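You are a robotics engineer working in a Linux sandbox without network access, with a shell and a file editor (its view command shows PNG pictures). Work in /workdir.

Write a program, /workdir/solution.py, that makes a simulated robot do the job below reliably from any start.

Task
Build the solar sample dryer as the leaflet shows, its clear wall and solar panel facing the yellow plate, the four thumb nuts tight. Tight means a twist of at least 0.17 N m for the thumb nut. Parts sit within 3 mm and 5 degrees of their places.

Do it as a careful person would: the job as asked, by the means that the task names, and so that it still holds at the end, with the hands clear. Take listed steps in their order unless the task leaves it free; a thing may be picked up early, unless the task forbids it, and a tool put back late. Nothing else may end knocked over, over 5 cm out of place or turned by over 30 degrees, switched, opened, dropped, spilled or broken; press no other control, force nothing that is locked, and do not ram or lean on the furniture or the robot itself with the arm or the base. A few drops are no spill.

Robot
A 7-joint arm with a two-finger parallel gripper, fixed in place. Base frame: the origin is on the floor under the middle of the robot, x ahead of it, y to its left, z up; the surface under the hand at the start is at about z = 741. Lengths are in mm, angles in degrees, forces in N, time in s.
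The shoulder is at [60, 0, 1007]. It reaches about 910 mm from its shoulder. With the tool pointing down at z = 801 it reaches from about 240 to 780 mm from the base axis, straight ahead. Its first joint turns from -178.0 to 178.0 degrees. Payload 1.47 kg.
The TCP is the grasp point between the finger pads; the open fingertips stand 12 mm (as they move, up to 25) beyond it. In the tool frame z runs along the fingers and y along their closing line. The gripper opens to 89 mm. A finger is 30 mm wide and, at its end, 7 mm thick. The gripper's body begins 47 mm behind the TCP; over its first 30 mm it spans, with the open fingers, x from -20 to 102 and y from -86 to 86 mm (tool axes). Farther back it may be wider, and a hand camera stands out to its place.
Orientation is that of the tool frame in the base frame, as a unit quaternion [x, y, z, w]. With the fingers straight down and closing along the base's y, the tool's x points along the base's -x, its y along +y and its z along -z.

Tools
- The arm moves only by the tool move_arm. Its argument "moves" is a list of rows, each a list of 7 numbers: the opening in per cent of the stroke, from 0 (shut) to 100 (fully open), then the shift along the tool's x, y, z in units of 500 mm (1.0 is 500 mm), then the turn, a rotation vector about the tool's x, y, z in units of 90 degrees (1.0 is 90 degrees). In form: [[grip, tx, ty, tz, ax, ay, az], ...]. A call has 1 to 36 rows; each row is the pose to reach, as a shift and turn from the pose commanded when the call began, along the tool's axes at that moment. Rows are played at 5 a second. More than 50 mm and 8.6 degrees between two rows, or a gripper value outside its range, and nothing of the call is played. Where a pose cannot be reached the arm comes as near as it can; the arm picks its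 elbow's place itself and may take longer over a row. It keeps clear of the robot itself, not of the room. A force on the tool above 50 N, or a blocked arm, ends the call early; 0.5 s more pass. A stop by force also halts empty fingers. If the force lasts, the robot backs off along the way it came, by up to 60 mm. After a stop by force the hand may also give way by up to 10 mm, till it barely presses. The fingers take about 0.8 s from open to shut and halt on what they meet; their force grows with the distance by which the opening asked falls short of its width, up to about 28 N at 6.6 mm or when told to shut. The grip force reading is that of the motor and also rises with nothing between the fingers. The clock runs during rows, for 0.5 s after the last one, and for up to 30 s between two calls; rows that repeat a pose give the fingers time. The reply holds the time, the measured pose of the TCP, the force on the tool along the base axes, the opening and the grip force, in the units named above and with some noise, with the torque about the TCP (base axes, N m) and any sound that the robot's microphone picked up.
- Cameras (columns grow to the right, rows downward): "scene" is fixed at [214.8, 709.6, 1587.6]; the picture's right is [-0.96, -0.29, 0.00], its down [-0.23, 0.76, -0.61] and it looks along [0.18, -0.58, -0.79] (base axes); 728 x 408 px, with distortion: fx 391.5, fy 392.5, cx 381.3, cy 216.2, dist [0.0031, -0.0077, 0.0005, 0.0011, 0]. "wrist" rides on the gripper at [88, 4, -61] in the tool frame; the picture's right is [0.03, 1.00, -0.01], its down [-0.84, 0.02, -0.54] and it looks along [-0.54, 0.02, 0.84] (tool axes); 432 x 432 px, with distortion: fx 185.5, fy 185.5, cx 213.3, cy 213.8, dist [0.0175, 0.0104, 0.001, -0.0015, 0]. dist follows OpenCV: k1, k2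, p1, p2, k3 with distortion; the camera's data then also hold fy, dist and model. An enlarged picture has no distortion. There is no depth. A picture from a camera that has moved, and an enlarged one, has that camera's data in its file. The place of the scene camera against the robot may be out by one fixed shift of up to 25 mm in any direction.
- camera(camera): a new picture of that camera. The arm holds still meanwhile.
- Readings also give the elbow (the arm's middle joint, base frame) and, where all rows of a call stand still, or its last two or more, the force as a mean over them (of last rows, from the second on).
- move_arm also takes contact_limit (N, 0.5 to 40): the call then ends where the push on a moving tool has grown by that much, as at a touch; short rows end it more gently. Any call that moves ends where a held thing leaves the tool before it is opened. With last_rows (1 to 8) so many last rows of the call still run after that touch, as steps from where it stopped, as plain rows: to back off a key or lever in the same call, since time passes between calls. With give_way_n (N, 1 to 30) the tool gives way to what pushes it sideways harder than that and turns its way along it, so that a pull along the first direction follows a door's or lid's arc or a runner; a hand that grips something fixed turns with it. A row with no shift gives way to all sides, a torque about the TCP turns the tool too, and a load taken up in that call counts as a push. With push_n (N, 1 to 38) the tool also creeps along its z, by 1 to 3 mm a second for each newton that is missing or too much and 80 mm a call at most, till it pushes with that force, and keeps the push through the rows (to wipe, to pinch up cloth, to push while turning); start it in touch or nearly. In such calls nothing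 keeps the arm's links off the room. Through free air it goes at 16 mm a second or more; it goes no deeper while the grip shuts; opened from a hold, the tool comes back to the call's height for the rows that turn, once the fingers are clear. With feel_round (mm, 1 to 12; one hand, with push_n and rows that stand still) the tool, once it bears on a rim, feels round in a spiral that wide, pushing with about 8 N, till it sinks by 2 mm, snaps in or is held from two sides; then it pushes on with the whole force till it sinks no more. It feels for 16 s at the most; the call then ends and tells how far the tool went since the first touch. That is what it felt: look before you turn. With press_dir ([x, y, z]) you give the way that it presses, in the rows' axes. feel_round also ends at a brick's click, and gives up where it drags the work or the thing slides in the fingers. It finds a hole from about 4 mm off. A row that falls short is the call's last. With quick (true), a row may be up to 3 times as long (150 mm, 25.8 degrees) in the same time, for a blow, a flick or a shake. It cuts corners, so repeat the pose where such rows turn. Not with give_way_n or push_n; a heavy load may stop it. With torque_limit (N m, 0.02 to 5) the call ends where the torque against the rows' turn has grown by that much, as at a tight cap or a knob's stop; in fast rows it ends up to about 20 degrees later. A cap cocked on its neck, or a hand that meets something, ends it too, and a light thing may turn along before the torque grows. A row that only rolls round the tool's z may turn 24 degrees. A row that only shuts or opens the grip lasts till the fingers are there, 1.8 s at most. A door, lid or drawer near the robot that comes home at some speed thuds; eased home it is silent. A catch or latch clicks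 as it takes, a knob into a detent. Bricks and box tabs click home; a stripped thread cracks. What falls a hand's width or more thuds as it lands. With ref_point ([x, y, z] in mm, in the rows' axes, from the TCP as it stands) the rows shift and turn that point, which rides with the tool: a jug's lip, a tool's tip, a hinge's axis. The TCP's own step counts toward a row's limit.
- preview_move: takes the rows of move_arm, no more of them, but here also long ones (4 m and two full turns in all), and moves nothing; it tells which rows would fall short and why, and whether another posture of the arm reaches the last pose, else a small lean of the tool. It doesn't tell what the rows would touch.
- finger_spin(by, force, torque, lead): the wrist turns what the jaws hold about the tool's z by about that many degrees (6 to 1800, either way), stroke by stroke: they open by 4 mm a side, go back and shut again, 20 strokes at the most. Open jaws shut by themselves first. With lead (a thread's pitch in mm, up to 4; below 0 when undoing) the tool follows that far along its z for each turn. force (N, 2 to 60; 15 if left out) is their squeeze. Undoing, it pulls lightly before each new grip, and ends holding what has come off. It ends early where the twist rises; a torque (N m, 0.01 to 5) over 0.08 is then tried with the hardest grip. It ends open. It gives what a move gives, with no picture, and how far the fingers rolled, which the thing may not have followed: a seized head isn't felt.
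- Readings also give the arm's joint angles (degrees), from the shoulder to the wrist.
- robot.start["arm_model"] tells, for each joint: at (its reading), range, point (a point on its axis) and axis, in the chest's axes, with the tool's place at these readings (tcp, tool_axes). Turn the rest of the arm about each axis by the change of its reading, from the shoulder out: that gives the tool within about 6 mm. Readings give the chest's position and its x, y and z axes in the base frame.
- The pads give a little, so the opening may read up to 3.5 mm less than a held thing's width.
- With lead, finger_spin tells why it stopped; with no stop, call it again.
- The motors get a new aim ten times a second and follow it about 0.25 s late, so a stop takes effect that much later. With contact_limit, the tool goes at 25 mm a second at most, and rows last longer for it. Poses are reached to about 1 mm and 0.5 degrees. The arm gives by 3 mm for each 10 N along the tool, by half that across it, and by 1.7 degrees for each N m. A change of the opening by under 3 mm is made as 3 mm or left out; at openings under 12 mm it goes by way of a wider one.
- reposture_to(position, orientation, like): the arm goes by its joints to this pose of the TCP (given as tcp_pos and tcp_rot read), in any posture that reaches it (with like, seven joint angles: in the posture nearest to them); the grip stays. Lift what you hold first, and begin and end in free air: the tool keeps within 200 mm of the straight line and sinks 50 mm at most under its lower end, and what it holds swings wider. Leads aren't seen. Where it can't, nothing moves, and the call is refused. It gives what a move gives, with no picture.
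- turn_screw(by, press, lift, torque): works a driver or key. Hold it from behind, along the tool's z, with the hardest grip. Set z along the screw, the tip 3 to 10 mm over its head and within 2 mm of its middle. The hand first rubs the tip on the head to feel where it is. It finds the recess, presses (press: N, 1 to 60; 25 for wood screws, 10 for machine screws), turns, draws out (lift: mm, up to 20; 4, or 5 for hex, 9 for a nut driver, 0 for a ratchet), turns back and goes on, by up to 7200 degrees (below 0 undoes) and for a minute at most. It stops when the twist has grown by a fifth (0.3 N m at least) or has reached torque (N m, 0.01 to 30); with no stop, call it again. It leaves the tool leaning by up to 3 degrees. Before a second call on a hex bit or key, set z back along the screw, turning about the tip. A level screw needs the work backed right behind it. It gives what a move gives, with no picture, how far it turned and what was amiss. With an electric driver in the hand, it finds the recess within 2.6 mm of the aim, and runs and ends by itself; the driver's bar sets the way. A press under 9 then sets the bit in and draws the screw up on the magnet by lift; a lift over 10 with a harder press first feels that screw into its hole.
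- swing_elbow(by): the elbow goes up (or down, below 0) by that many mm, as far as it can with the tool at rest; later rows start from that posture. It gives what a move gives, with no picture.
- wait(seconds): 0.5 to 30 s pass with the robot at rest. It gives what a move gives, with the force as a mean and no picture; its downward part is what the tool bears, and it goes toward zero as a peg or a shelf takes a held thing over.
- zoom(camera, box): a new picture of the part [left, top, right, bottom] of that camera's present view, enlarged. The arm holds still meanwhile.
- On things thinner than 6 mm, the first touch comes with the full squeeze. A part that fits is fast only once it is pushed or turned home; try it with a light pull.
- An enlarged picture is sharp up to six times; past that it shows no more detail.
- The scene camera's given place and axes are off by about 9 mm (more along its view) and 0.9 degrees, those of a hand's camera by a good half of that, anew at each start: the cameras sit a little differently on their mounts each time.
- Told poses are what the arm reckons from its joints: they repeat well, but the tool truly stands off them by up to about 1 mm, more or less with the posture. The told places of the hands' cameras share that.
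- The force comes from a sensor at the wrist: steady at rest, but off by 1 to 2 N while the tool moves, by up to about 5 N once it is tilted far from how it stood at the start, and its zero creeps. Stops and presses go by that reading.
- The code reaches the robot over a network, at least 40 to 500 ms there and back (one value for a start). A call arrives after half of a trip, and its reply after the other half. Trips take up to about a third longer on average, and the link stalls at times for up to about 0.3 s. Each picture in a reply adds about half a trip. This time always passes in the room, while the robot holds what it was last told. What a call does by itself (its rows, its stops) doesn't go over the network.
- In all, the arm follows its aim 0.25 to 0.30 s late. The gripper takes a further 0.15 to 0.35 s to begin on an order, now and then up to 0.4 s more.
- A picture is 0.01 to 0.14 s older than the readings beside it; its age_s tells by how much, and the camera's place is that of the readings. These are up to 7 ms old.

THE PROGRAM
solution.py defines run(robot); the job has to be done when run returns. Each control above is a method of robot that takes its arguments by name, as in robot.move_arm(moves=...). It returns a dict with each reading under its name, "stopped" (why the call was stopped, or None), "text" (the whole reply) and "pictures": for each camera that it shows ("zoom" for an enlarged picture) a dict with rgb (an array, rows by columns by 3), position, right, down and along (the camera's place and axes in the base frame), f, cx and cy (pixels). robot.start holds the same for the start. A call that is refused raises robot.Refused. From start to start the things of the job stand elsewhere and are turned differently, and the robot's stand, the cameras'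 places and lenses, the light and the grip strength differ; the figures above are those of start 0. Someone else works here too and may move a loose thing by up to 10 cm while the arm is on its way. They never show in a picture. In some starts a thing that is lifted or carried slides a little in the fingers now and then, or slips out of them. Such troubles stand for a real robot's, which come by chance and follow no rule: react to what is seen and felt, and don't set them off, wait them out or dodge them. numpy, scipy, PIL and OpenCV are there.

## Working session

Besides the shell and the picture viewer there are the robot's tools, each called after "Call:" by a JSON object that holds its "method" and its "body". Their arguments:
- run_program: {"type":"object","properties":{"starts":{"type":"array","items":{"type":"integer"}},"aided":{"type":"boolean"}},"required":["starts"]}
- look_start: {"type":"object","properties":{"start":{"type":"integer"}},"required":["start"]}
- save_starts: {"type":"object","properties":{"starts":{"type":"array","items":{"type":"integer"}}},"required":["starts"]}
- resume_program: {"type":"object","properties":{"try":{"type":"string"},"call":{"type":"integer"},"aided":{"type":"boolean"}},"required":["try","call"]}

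Start 0 reads:
time: 0.0
tcp_pos: [431.1, 113.1, 1020.6]
tcp_rot: [-0.001, 1.0, 0.0, 0.001]
contact_force: [0.0, 0.0, 0.0]
ft_torque: [0.0, 0.0, 0.0]
gripper_width: 88.8
grip_force: 0.1
joint angles: [94.9, -43.7, -58.4, 123.4, -36.3, 84.5, -130.8]
elbow: [120.0, -177.9, 1238.1]
chest position: [-0.0, 0.0, 1007.0]
chest axes: [[1.0, 0.0005, 0.0], [-0.0005, 1.0, 0.0], [0.0, 0.0, 1.0]]
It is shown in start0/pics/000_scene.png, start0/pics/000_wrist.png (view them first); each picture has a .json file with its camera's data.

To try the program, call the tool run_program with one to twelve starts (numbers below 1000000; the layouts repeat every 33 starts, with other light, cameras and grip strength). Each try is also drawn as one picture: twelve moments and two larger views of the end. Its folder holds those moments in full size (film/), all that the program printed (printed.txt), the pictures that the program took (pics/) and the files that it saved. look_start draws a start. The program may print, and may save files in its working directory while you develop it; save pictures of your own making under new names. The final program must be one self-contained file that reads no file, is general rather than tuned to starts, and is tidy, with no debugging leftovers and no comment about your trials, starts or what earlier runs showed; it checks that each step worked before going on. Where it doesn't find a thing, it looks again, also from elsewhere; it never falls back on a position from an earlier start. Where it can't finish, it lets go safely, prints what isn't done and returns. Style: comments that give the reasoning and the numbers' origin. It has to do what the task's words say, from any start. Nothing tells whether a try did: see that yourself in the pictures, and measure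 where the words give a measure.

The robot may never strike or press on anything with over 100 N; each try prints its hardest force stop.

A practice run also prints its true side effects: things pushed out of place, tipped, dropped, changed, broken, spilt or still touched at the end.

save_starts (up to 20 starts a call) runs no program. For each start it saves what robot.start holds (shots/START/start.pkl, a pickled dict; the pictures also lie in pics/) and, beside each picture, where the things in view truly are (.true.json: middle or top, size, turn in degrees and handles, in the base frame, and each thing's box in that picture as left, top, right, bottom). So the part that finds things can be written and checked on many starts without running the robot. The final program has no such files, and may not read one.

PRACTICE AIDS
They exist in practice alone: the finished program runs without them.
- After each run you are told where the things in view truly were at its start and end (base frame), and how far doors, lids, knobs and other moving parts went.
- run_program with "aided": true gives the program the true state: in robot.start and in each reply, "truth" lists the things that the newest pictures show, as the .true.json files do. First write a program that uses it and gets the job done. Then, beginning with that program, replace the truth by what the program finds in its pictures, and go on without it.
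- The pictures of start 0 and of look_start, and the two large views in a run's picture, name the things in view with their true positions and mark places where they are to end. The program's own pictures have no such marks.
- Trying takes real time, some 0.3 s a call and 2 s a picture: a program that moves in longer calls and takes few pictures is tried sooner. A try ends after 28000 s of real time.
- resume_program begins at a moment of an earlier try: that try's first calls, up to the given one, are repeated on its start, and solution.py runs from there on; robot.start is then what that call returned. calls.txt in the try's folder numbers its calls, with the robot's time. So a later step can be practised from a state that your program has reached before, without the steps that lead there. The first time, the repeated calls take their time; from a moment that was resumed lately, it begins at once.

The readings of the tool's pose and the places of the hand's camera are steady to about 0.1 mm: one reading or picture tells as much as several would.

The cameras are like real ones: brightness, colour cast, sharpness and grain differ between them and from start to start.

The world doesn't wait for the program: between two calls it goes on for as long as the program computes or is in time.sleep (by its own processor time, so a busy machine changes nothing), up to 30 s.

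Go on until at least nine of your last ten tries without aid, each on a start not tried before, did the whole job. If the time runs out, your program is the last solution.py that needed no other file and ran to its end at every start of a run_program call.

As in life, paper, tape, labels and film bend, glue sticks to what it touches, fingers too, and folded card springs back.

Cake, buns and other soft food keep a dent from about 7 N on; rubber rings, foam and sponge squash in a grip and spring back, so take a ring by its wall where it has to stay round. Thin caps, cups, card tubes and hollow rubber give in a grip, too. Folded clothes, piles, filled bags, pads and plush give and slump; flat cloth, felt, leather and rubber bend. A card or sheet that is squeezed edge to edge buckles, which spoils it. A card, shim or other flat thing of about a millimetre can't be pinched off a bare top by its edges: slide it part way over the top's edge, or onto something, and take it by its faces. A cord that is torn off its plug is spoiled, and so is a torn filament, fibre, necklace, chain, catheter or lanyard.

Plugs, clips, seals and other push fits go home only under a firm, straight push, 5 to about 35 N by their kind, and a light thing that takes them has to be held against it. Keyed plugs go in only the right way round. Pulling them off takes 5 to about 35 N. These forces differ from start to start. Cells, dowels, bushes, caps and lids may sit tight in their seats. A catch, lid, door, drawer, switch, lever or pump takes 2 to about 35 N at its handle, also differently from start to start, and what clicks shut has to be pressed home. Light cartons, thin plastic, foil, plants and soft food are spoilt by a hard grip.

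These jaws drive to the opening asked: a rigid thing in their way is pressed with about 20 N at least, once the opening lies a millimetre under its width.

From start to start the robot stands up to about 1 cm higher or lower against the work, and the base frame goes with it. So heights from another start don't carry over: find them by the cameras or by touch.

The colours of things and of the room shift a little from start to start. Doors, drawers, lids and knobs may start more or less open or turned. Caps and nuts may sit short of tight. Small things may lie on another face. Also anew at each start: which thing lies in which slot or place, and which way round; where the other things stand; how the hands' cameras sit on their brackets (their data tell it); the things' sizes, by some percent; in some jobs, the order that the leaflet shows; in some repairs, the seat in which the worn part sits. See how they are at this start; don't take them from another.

```bash
cd /workdir; ls -laR . | head -50; cat start0/pics/*.json; nproc; python3 -V; python3 -c "import cv2,scipy,numpy;print(cv2.__version__,scipy.__version__,numpy.__version__)"
```

```text
.:
total 16
drwxr-xr-x  4 agent agent 4096 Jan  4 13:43 .
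drwxr-xr-x 22 root  root  4096 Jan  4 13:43 ..
drwxr-xr-x  2 agent agent 4096 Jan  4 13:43 pics
drwxr-xr-x  3 agent agent 4096 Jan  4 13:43 start0

./pics:
total 8
drwxr-xr-x 2 agent agent 4096 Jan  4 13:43 .
drwxr-xr-x 4 agent agent 4096 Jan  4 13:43 ..

./start0:
total 12
drwxr-xr-x 3 agent agent 4096 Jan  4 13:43 .
drwxr-xr-x 4 agent agent 4096 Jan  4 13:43 ..
drwxr-xr-x 2 agent agent 4096 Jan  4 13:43 pics

./start0/pics:
total 712
drwxr-xr-x 2 agent agent   4096 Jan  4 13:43 .
drwxr-xr-x 3 agent agent   4096 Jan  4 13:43 ..
-rw-r--r-- 1 agent agent    273 Jan  1  1970 000_scene.json
-rw-r--r-- 1 agent agent 448050 Jan  1  1970 000_scene.png
-rw-r--r-- 1 agent agent    271 Jan  1  1970 000_wrist.json
-rw-r--r-- 1 agent agent 260679 Jan  1  1970 000_wrist.png
{"position": [214.8, 709.6, 1587.6], "right": [-0.9558, -0.2939, 0.0], "down": [-0.2331, 0.7581, -0.609], "along": [0.179, -0.5821, -0.7932], "f": 391.5, "cx": 381.3, "cy": 216.2, "fy": 392.5, "dist": [0.0031, -0.0077, 0.0005, 0.0011, 0], "model": "radial", "age_s": 0.046}{"position": [342.1, 116.5, 1082.4], "right": [-0.0325, 0.9994, 0.006], "down": [0.8383, 0.024, 0.5447], "along": [0.5444, 0.0227, -0.8385], "f": 185.5, "cx": 213.3, "cy": 213.8, "fy": 185.5, "dist": [0.0175, 0.0104, 0.001, -0.0015, 0], "model": "radial", "age_s": 0.032}2
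Python 3.13.15
4.12.0 1.16.1 2.3.5
```

View /workdir/start0/pics/000_scene.png

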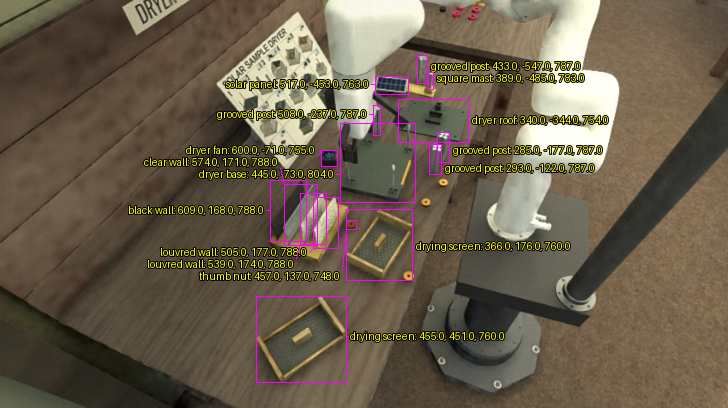

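View /workdir/start0/pics/000_wrist.png

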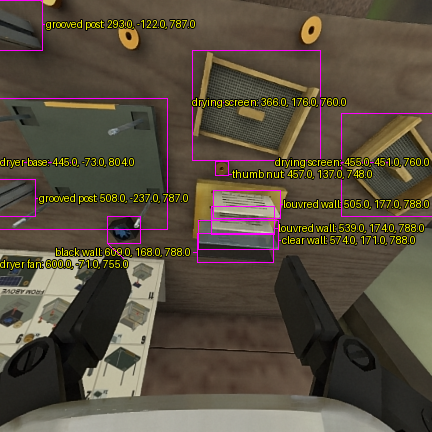

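Call:
{"method": "save_starts", "body": {"starts": [0,1,2,3,4,5,6,7,8,9,10,11,12,13,14,15,16,17,18,19]}}

```text
shots/0: start.pkl, pics/000_scene.true.json, pics/000_wrist.true.json
shots/1: start.pkl, pics/000_scene.true.json, pics/000_wrist.true.json
shots/2: start.pkl, pics/000_scene.true.json, pics/000_wrist.true.json
shots/3: start.pkl, pics/000_scene.true.json, pics/000_wrist.true.json
shots/4: start.pkl, pics/000_scene.true.json, pics/000_wrist.true.json
shots/5: start.pkl, pics/000_scene.true.json, pics/000_wrist.true.json
shots/6: start.pkl, pics/000_scene.true.json, pics/000_wrist.true.json
shots/7: start.pkl, pics/000_scene.true.json, pics/000_wrist.true.json
shots/8: start.pkl, pics/000_scene.true.json, pics/000_wrist.true.json
shots/9: start.pkl, pics/000_scene.true.json, pics/000_wrist.true.json
shots/10: start.pkl, pics/000_scene.true.json, pics/000_wrist.true.json
shots/11: start.pkl, pics/000_scene.true.json, pics/000_wrist.true.json
shots/12: start.pkl, pics/000_scene.true.json, pics/000_wrist.true.json
shots/13: start.pkl, pics/000_scene.true.json, pics/000_wrist.true.json
shots/14: start.pkl, pics/000_scene.true.json, pics/000_wrist.true.json
shots/15: start.pkl, pics/000_scene.true.json, pics/000_wrist.true.json
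shots/16: start.pkl, pics/000_scene.true.json, pics/000_wrist.true.json
shots/17: start.pkl, pics/000_scene.true.json, pics/000_wrist.true.json
shots/18: start.pkl, pics/000_scene.true.json, pics/000_wrist.true.json
shots/19: start.pkl, pics/000_scene.true.json, pics/000_wrist.true.json
```

```bash
cd /workdir; cat > solution.py <<'E'
def run(robot):
    print(robot.start.keys())
    print(robot.start['text'])
    print(robot.start['arm_model'])
    for box in ([200,0,360,180],[240,10,320,90],[215,50,295,130],[260,50,340,130],[240,100,320,180],[320,110,430,220],[370,40,480,150],[260,170,360,270],[340,190,440,290]):
        r=robot.zoom(camera='scene',box=box)
        print(r['text'], {k:(v if k!='rgb' else v.shape) for k,v in r['pictures']['zoom'].items()})
    r=robot.zoom(camera='wrist',box=[0,240,170,410])
    print(r.keys())
    print(r['text'], {k:(v if k!='rgb' else v.shape) for k,v in r['pictures']['zoom'].items()})
E
```

```text
(no output)
```

Call:
{"method": "run_program", "body": {"starts": [0], "aided": true}}

```text
start 0: the program ran to its end; ended at 1 s after 10 calls; force stops 0; side effects: none; picture: runs/002_start0/film.png
truly, at the start (base frame, mm): dryer base middle [445.0, -73.0, 804.0], turned -90.0 degrees; grooved post middle [285.0, -177.0, 787.0], turned 171.0 degrees; grooved post middle [433.0, -547.0, 787.0], turned 27.0 degrees; grooved post middle [508.0, -237.0, 787.0], turned 141.0 degrees; grooved post middle [293.0, -122.0, 787.0], turned -175.0 degrees; louvred wall middle [505.0, 177.0, 788.0], turned -95.0 degrees; louvred wall middle [539.0, 174.0, 788.0], turned -95.0 degrees; clear wall middle [574.0, 171.0, 788.0], turned -95.0 degrees; black wall middle [609.0, 168.0, 788.0], turned -95.0 degrees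; drying screen middle [366.0, 176.0, 760.0], turned -103.0 degrees; drying screen middle [455.0, 451.0, 760.0], turned -126.0 degrees; dryer roof middle [340.0, -344.0, 754.0], turned 179.0 degrees; dryer fan middle [600.0, -71.0, 755.0], turned -162.0 degrees; square mast middle [389.0, -485.0, 783.0], turned -95.0 degrees; solar panel middle [517.0, -453.0, 763.0], turned -174.0 degrees; thumb nut middle [457.0, 137.0, 748.0], turned 68.0 degrees
truly, at the end (base frame, mm): dryer base middle [445.0, -73.0, 804.0], turned -90.0 degrees; grooved post middle [285.0, -177.0, 787.0], turned 171.0 degrees; grooved post middle [433.0, -547.0, 787.0], turned 27.0 degrees; grooved post middle [508.0, -237.0, 787.0], turned 141.0 degrees; grooved post middle [293.0, -122.0, 787.0], turned -175.0 degrees; louvred wall middle [505.0, 177.0, 788.0], turned -95.0 degrees; louvred wall middle [539.0, 174.0, 788.0], turned -95.0 degrees; clear wall middle [574.0, 171.0, 788.0], turned -95.0 degrees; black wall middle [609.0, 168.0, 788.0], turned -95.0 degrees; drying screen middle [366.0, 176.0, 760.0], turned -103.0 degrees; drying screen middle [455.0, 451.0, 760.0], turned -126.0 degrees; dryer roof middle [340.0, -344.0, 754.0], turned 179.0 degrees; dryer fan middle [600.0, -71.0, 755.0], turned -162.0 degrees; square mast middle [389.0, -485.0, 783.0], turned -95.0 degrees; solar panel middle [517.0, -453.0, 763.0], turned -174.0 degrees; thumb nut middle [457.0, 137.0, 748.0], turned 68.0 degrees
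 f, cx and cy of its own {'position': array([ 214.8,  709.6, 1587.6]), 'right': array([-0.9558, -0.2939,  0.    ]), 'down': array([-0.2331,  0.7581, -0.609 ]), 'along': array([ 0.179 , -0.5821, -0.7932]), 'f': 2000.6, 'cx': 1010.5, 'cy': 848.4, 'age_s': 0.039, 'rgb': (409, 728, 3)}
5.11 times; it has an f, cx and cy of its own {'position': array([ 214.8,  709.6, 1587.6]), 'right': array([-0.9558, -0.2939,  0.    ]), 'down': array([-0.2331,  0.7581, -0.609 ]), 'along': array([ 0.179 , -0.5821, -0.7932]), 'f': 2000.6, 'cx': 780.0, 'cy': 848.0, 'age_s': 0.039, 'rgb': (409, 728, 3)}
5.11 times; it has an f, cx and cy of its own {'position': array([ 214.8,  709.6, 1587.6]), 'right': array([-0.9558, -0.2939,  0.    ]), 'down': array([-0.2331,  0.7581, -0.609 ]), 'along': array([ 0.179 , -0.5821, -0.7932]), 'f': 2000.6, 'cx': 882.1, 'cy': 593.0, 'age_s': 0.049, 'rgb': (409, 728, 3)}
3.72 times; it has an f, cx and cy of its own {'position': array([ 214.8,  709.6, 1587.6]), 'right': array([-0.9558, -0.2939,  0.    ]), 'down': array([-0.2331,  0.7581, -0.609 ]), 'along': array([ 0.179 , -0.5821, -0.7932]), 'f': 1458.3, 'cx': 387.5, 'cy': 394.6, 'age_s': 0.025, 'rgb': (409, 728, 3)}
3.72 times; it has an f, cx and cy of its own {'position': array([ 214.8,  709.6, 1587.6]), 'right': array([-0.9558, -0.2939,  0.    ]), 'down': array([-0.2331,  0.7581, -0.609 ]), 'along': array([ 0.179 , -0.5821, -0.7932]), 'f': 1457.2, 'cx': 201.7, 'cy': 654.3, 'age_s': 0.035, 'rgb': (409, 728, 3)}
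4.10 times; it has an f, cx and cy of its own {'position': array([ 214.8,  709.6, 1587.6]), 'right': array([-0.9558, -0.2939,  0.    ]), 'down': array([-0.2331,  0.7581, -0.609 ]), 'along': array([ 0.179 , -0.5821, -0.7932]), 'f': 1603.6, 'cx': 656.2, 'cy': 188.8, 'age_s': 0.045, 'rgb': (409, 728, 3)}
4.10 times; it has an f, cx and cy of its own {'position': array([ 214.8,  709.6, 1587.6]), 'right': array([-0.9558, -0.2939,  0.    ]), 'down': array([-0.2331,  0.7581, -0.609 ]), 'along': array([ 0.179 , -0.5821, -0.7932]), 'f': 1603.6, 'cx': 328.5, 'cy': 107.0, 'age_s': 0.045, 'rgb': (409, 728, 3)}
dict_keys(['stopped', 'text', '2.63 times; it has an f, cx and cy of its own', 'truth', 'pictures'])
2.63 times; it has an f, cx and cy of its own {'position': array([ 342.2,  116.4, 1082.3]), 'right': array([-0.032 ,  0.9995,  0.006 ]), 'down': array([0.8383, 0.0236, 0.5447]), 'along': array([ 0.5444,  0.0225, -0.8385]), 'f': 487.0, 'cx': 539.1, 'cy': -65.6, 'age_s': 0.04, 'rgb': (432, 432, 3)}
```

```bash
cd /workdir; ls -R runs/002_start0; head -c 5000 runs/002_start0/printed.txt; cat shots/0/pics/000_scene.true.json; ls shots/0/pics
```

```text
runs/002_start0:
calls.txt
film
film.png
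pics
printed.txt
solution.py

runs/002_start0/film:
00_0s.png
01_0s.png
02_0s.png
03_0s.png
04_0s.png
05_0s.png
06_1s.png
07_1s.png
08_1s.png
09_1s.png
10_1s.png
11_1s.png

runs/002_start0/pics:
000_scene.json
000_scene.png
000_wrist.json
000_wrist.png
001_zoom.json
001_zoom.png
002_zoom.json
002_zoom.png
003_zoom.json
003_zoom.png
004_zoom.json
004_zoom.png
005_zoom.json
005_zoom.png
006_zoom.json
006_zoom.png
007_zoom.json
007_zoom.png
008_zoom.json
008_zoom.png
009_zoom.json
009_zoom.png
010_zoom.json
010_zoom.png
dict_keys(['stopped', 'text', 'time', 'tcp_pos', 'tcp_rot', 'contact_force', 'ft_torque', 'gripper_width', 'grip_force', 'joint angles', 'elbow', 'chest position', 'chest axes', 'truth', 'pictures', 'arm_model'])
time: 0.0
tcp_pos: [431.1, 113.1, 1020.6]
tcp_rot: [-0.001, 1.0, 0.0, 0.001]
contact_force: [0.0, 0.0, 0.0]
ft_torque: [0.0, 0.0, 0.0]
gripper_width: 88.8
grip_force: 0.1
joint angles: [94.9, -43.7, -58.4, 123.4, -36.3, 84.5, -130.8]
elbow: [120.0, -177.9, 1238.1]
chest position: [-0.0, 0.0, 1007.0]
chest axes: [[1.0, 0.0005, 0.0], [-0.0005, 1.0, 0.0], [0.0, 0.0, 1.0]]
{'at': [94.95, -43.72, -58.4, 123.36, -36.3, 84.48, -130.75], 'range': [[-175.0, 175.0], [-116.0, 118.0], [-175.0, 175.0], [-3.0, 181.0], [-175.0, 175.0], [-95.0, 178.0], [-175.0, 175.0]], 'point': [[60.0, 0.0, 0.0], [60.0, 0.0, 0.0], [77.5, -201.7, 211.8], [120.3, -178.1, 230.8], [381.1, 55.2, 260.5], [381.1, 55.2, 260.5], [430.8, 112.9, 163.5]], 'axis': [[0.0, 0.0, 1.0], [-0.9963, -0.0862, 0.0], [0.0596, -0.6885, 0.7228], [-0.5751, 0.5681, 0.5886], [0.6487, 0.7551, -0.095], [-0.7586, 0.6515, -0.0009], [0.0015, 0.0003, -1.0]], 'slides': [False, False, False, False, False, False, False], 'tcp': [431.0, 112.9, 13.8], 'tool_axes': [[-1.0, -0.0016, -0.0015], [-0.0016, 1.0, 0.0003], [0.0015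, 0.0003, -1.0]]}
2.27 times; it has an f, cx and cy of its own {'position': array([ 214.8,  709.6, 1587.6]), 'right': array([-0.9558, -0.2939,  0.    ]), 'down': array([-0.2331,  0.7581, -0.609 ]), 'along': array([ 0.179 , -0.5821, -0.7932]), 'f': 888.4, 'cx': 594.5, 'cy': 490.5, 'age_s': 0.029, 'rgb': (409, 728, 3)}
5.10 times; it has an f, cx and cy of its own {'position': array([ 214.8,  709.6, 1587.6]), 'right': array([-0.9558, -0.2939,  0.    ]), 'down': array([-0.2331,  0.7581, -0.609 ]), 'along': array([ 0.179 , -0.5821, -0.7932]), 'f': 1998.5, 'cx': 882.2, 'cy': 1051.4, 'age_s': 0.039, 'rgb': (409, 728, 3)}
5.11 times; it has an f, cx and cy of its own {'position': array([ 214.8,  709.6, 1587.6]), 'right': array([-0.9558, -0.2939,  0.    ]), 'down': array([-0.2331,  0.7581, -0.609 ]), 'along': array([ 0.179 , -0.5821, -0.7932]), 'f': 2000.6, 'cx': 1010.5, 'cy': 848.4, 'age_s': 0.039, 'rgb': (409, 728, 3)}
5.11 times; it has an f, cx and cy of its own {'position': array([ 214.8,  709.6, 1587.6]), 'right': array([-0.9558, -0.2939,  0.    ]), 'down': array([-0.2331,  0.7581, -0.609 ]), 'along': array([ 0.179 , -0.5821, -0.7932]), 'f': 2000.6, 'cx': 780.0, 'cy': 848.0, 'age_s': 0.039, 'rgb': (409, 728, 3)}
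5.11 times; it has an f, cx and cy of its own {'position': array([ 214.8,  709.6, 1587.6]), 'right': array([-0.9558, -0.2939,  0.    ]), 'down': array([-0.2331,  0.7581, -0.609 ]), 'along': array([ 0.179 , -0.5821, -0.7932]), 'f': 2000.6, 'cx': 882.1, 'cy': 593.0, 'age_s': 0.049, 'rgb': (409, 728, 3)}
3.72 times; it has an f, cx and cy of its own {'position': array([ 214.8,  709.6, 1587.6]), 'right': array([-0.9558, -0.2939,  0.    ]), 'down': array([-0.2331,  0.7581, -0.609 ]), 'along': array([ 0.179 , -0.5821, -0.7932]), 'f': 1458.3, 'cx': 387.5, 'cy': 394.6, 'age_s': 0.025, 'rgb': (409, 728, 3)}
3.72 times; it has an f, cx and cy of its own {'position': array([ 214.8,  709.6, 1587.6]), 'right': array([-0.9558, -0.2939,  0.    ]), 'down': array([-0.2331,  0.7581, -0.609 ]), 'along': array([ 0.179 , -0.5821, -0.7932]), 'f': 1457.2, 'cx': 201.7, 'cy': 654.3, 'age_s': 0.035, 'rgb': (409, 728, 3)}
4.10 times; it has an f, cx and cy of its own {'position': array([ 214.8,  709.6, 1587.6]), 'right': array([-0.9558, -0.2939,  0.    ]), 'down': array([-0.2331,  0.7581, -0.609 ]), 'along': array([ 0.179 , -0.5821, -0.7932]), 'f': 1603.6, 'cx': 656.2, 'cy': 188.8, 'age_s': 0.045, 'rgb': (409, 728, 3)}
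4.10 times; it has an f, cx and cy of its own {'position': array([ 214.8,  709.6, 1587.6]), 'right': array([-0.9558, -0.2939,  0.    ]), 'down': array([-0.2331,  0.7581, -0.609 ]), 'along': array([ 0.179 , -0.5821, -0.7932]), 'f': 1603.6, 'cx': 328.5, 'cy': 107.0, 'age_s': 0.045, 'rgb': (409, 728, 3)}
dict_keys(['stopped', 'text', '2.63 times; it has an f, cx and cy of its own', 'truth', 'pictures'])
2.63 times; it has an f, cx and cy of its own {'position': array([ 342.2,  116.4, 1082.3]), 'right': array([-0.032 ,  0.9995,  0.006 ]), 'down': array([0.8383, 0.0236, 0.5447]), 'along': array([ 0.5444,  0.0225, -0.8385]), 'f': 487.0, 'cx': 539.1, 'cy': -65.6, 'age_s': 0.04, 'rgb': (432, 432, 3)}
{"time_s": 0.0, "things": [{"name": "dryer base", "centre": [445.0, -73.0, 804.0], "size": [203.0, 164.0, 125.0], "yaw": -90.0, "tilt": 0, "foot_top_z": [741.0, 866.0], "box": [340, 123, 415, 202]}, {"name": "grooved post", "centre": [285.0, -177.0, 787.0], "size": [23.0, 23.0, 92.0], "yaw": 171.0, "tilt": 0, "foot_top_z": [741.0, 833.0], "box": [437, 132, 449, 162]}, {"name": "grooved post", "centre": [433.0, -547.0, 787.0], "size": [23.0, 23.0, 92.0], "yaw": 27.0, "tilt": 0, "foot_top_z": [741.0, 833.0], "box": [417, 55, 427, 83]}, {"name": "grooved post", "centre": [508.0, -237.0, 787.0], "size": [23.0, 23.0, 92.0], "yaw": 141.0, "tilt": 0, "foot_top_z": [741.0, 833.0], "box": [373, 105, 380, 135]}, {"name": "grooved post", "centre": [293.0, -122.0, 787.0], "size": [23.0, 23.0, 92.0], "yaw": -175.0, "tilt": 0, "foot_top_z": [741.0, 833.0], "box": [429, 144, 441, 174]}, {"name": "louvred wall", "centre": [505.0, 177.0, 788.0], "size": [110.0, 4.0, 85.0], "yaw": -95.0, "tilt": 0, "foot_top_z": [745.0, 830.0], "box": [313, 197, 338, 248]}, {"name": "louvred wall", "centre": [539.0,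 174.0, 788.0], "size": [110.0, 4.0, 85.0], "yaw": -95.0, "tilt": 0, "foot_top_z": [745.0, 830.0], "box": [300, 193, 326, 244]}, {"name": "clear wall", "centre": [574.0, 171.0, 788.0], "size": [149.0, 4.0, 85.0], "yaw": -95.0, "tilt": 0, "foot_top_z": [745.0, 830.0], "box": [284, 184, 317, 245]}, {"name": "black wall", "centre": [609.0, 168.0, 788.0], "size": [149.0, 4.0, 85.0], "yaw": -95.0, "tilt": 0, "foot_top_z": [745.0, 830.0], "box": [270, 180, 306, 241]}, {"name": "drying screen", "centre": [366.0, 176.0, 760.0], "size": [157.0, 99.0, 37.0], "yaw": -103.0, "tilt": 0, "foot_top_z": [741.0, 778.0], "box": [346, 209, 412, 280]}, {"name": "drying screen", "centre": [455.0, 451.0, 760.0], "size": [157.0, 99.0, 37.0], "yaw": -126.0, "tilt": 0, "foot_top_z": [741.0, 778.0], "box": [256, 296, 346, 382]}, {"name": "dryer roof", "centre": [340.0, -344.0, 754.0], "size": [197.0, 159.0, 25.0], "yaw": 179.0, "tilt": 0, "foot_top_z": [741.0, 767.0], "box": [398, 99, 468, 142]}, {"name": "dryer fan", "centre": [600.0, -71.0, 755.0], "size": [43.0, 43.0, 27.0], "yaw": -162.0, "tilt": 0, "foot_top_z": [741.0, 768.0], "box": [321, 150, 337, 166]}, {"name": "square mast", "centre": [389.0, -485.0, 783.0], "size": [12.0, 12.0, 73.0], "yaw": -95.0, "tilt": 0, "foot_top_z": [747.0, 820.0], "box": [428, 72, 433, 89]}, {"name": "solar panel", "centre": [517.0, -453.0, 763.0], "size": [106.0, 53.0, 44.0], "yaw": -174.0, "tilt": 0, "foot_top_z": [741.0, 785.0], "box": [375, 76, 408, 94]}, {"name": "thumb nut", "centre": [457.0, 137.0, 748.0], "size": [24.0, 24.0, 14.0], "yaw": 68.0, "tilt": 0, "foot_top_z": [741.0, 755.0], "box": [346, 220, 356, 229]}]}000_scene.json
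000_scene.png
000_scene.true.json
000_wrist.json
000_wrist.png
000_wrist.true.json
```

View /workdir/runs/002_start0/film.png

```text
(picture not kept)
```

```bash
cd /workdir; mkdir -p tools v; cat > tools/mont.py <<'E'
import sys,cv2,numpy as np
def mont(ims,cols,out,scale=1,labels=None):
    ims=[cv2.imread(i) if isinstance(i,str) else i for i in ims]
    ims=[cv2.resize(i,None,fx=scale,fy=scale,interpolation=cv2.INTER_CUBIC if scale>1 else cv2.INTER_AREA) for i in ims]
    h=max(i.shape[0] for i in ims);w=max(i.shape[1] for i in ims)
    rows=(len(ims)+cols-1)//cols
    M=np.zeros((rows*h,cols*w,3),np.uint8)
    for k,i in enumerate(ims):
        if i.ndim==2:i=cv2.cvtColor(i,cv2.COLOR_GRAY2BGR)
        M[k//cols*h:k//cols*h+i.shape[0],k%cols*w:k%cols*w+i.shape[1]]=i
        if labels: cv2.putText(M,str(labels[k]),(k%cols*w+3,k//cols*h+14),0,0.45,(0,255,255),1)
    cv2.imwrite(out,M)
if __name__=='__main__':
    fs=sys.argv[4:]
    mont(fs,int(sys.argv[2]),sys.argv[1],float(sys.argv[3]),[f.split('/')[-1][:-4] for f in fs])
E
python3 tools/mont.py v/a.png 2 1.3 runs/002_start0/pics/00[2-5]_zoom.png; python3 tools/mont.py v/b.png 2 1.3 runs/002_start0/pics/00[6-9]_zoom.png; python3 tools/mont.py v/c.png 3 0.9 shots/{1,2,3,4,5,6,7,8,9,10,11,12}/pics/000_scene.png
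```

```text
(no output)
```

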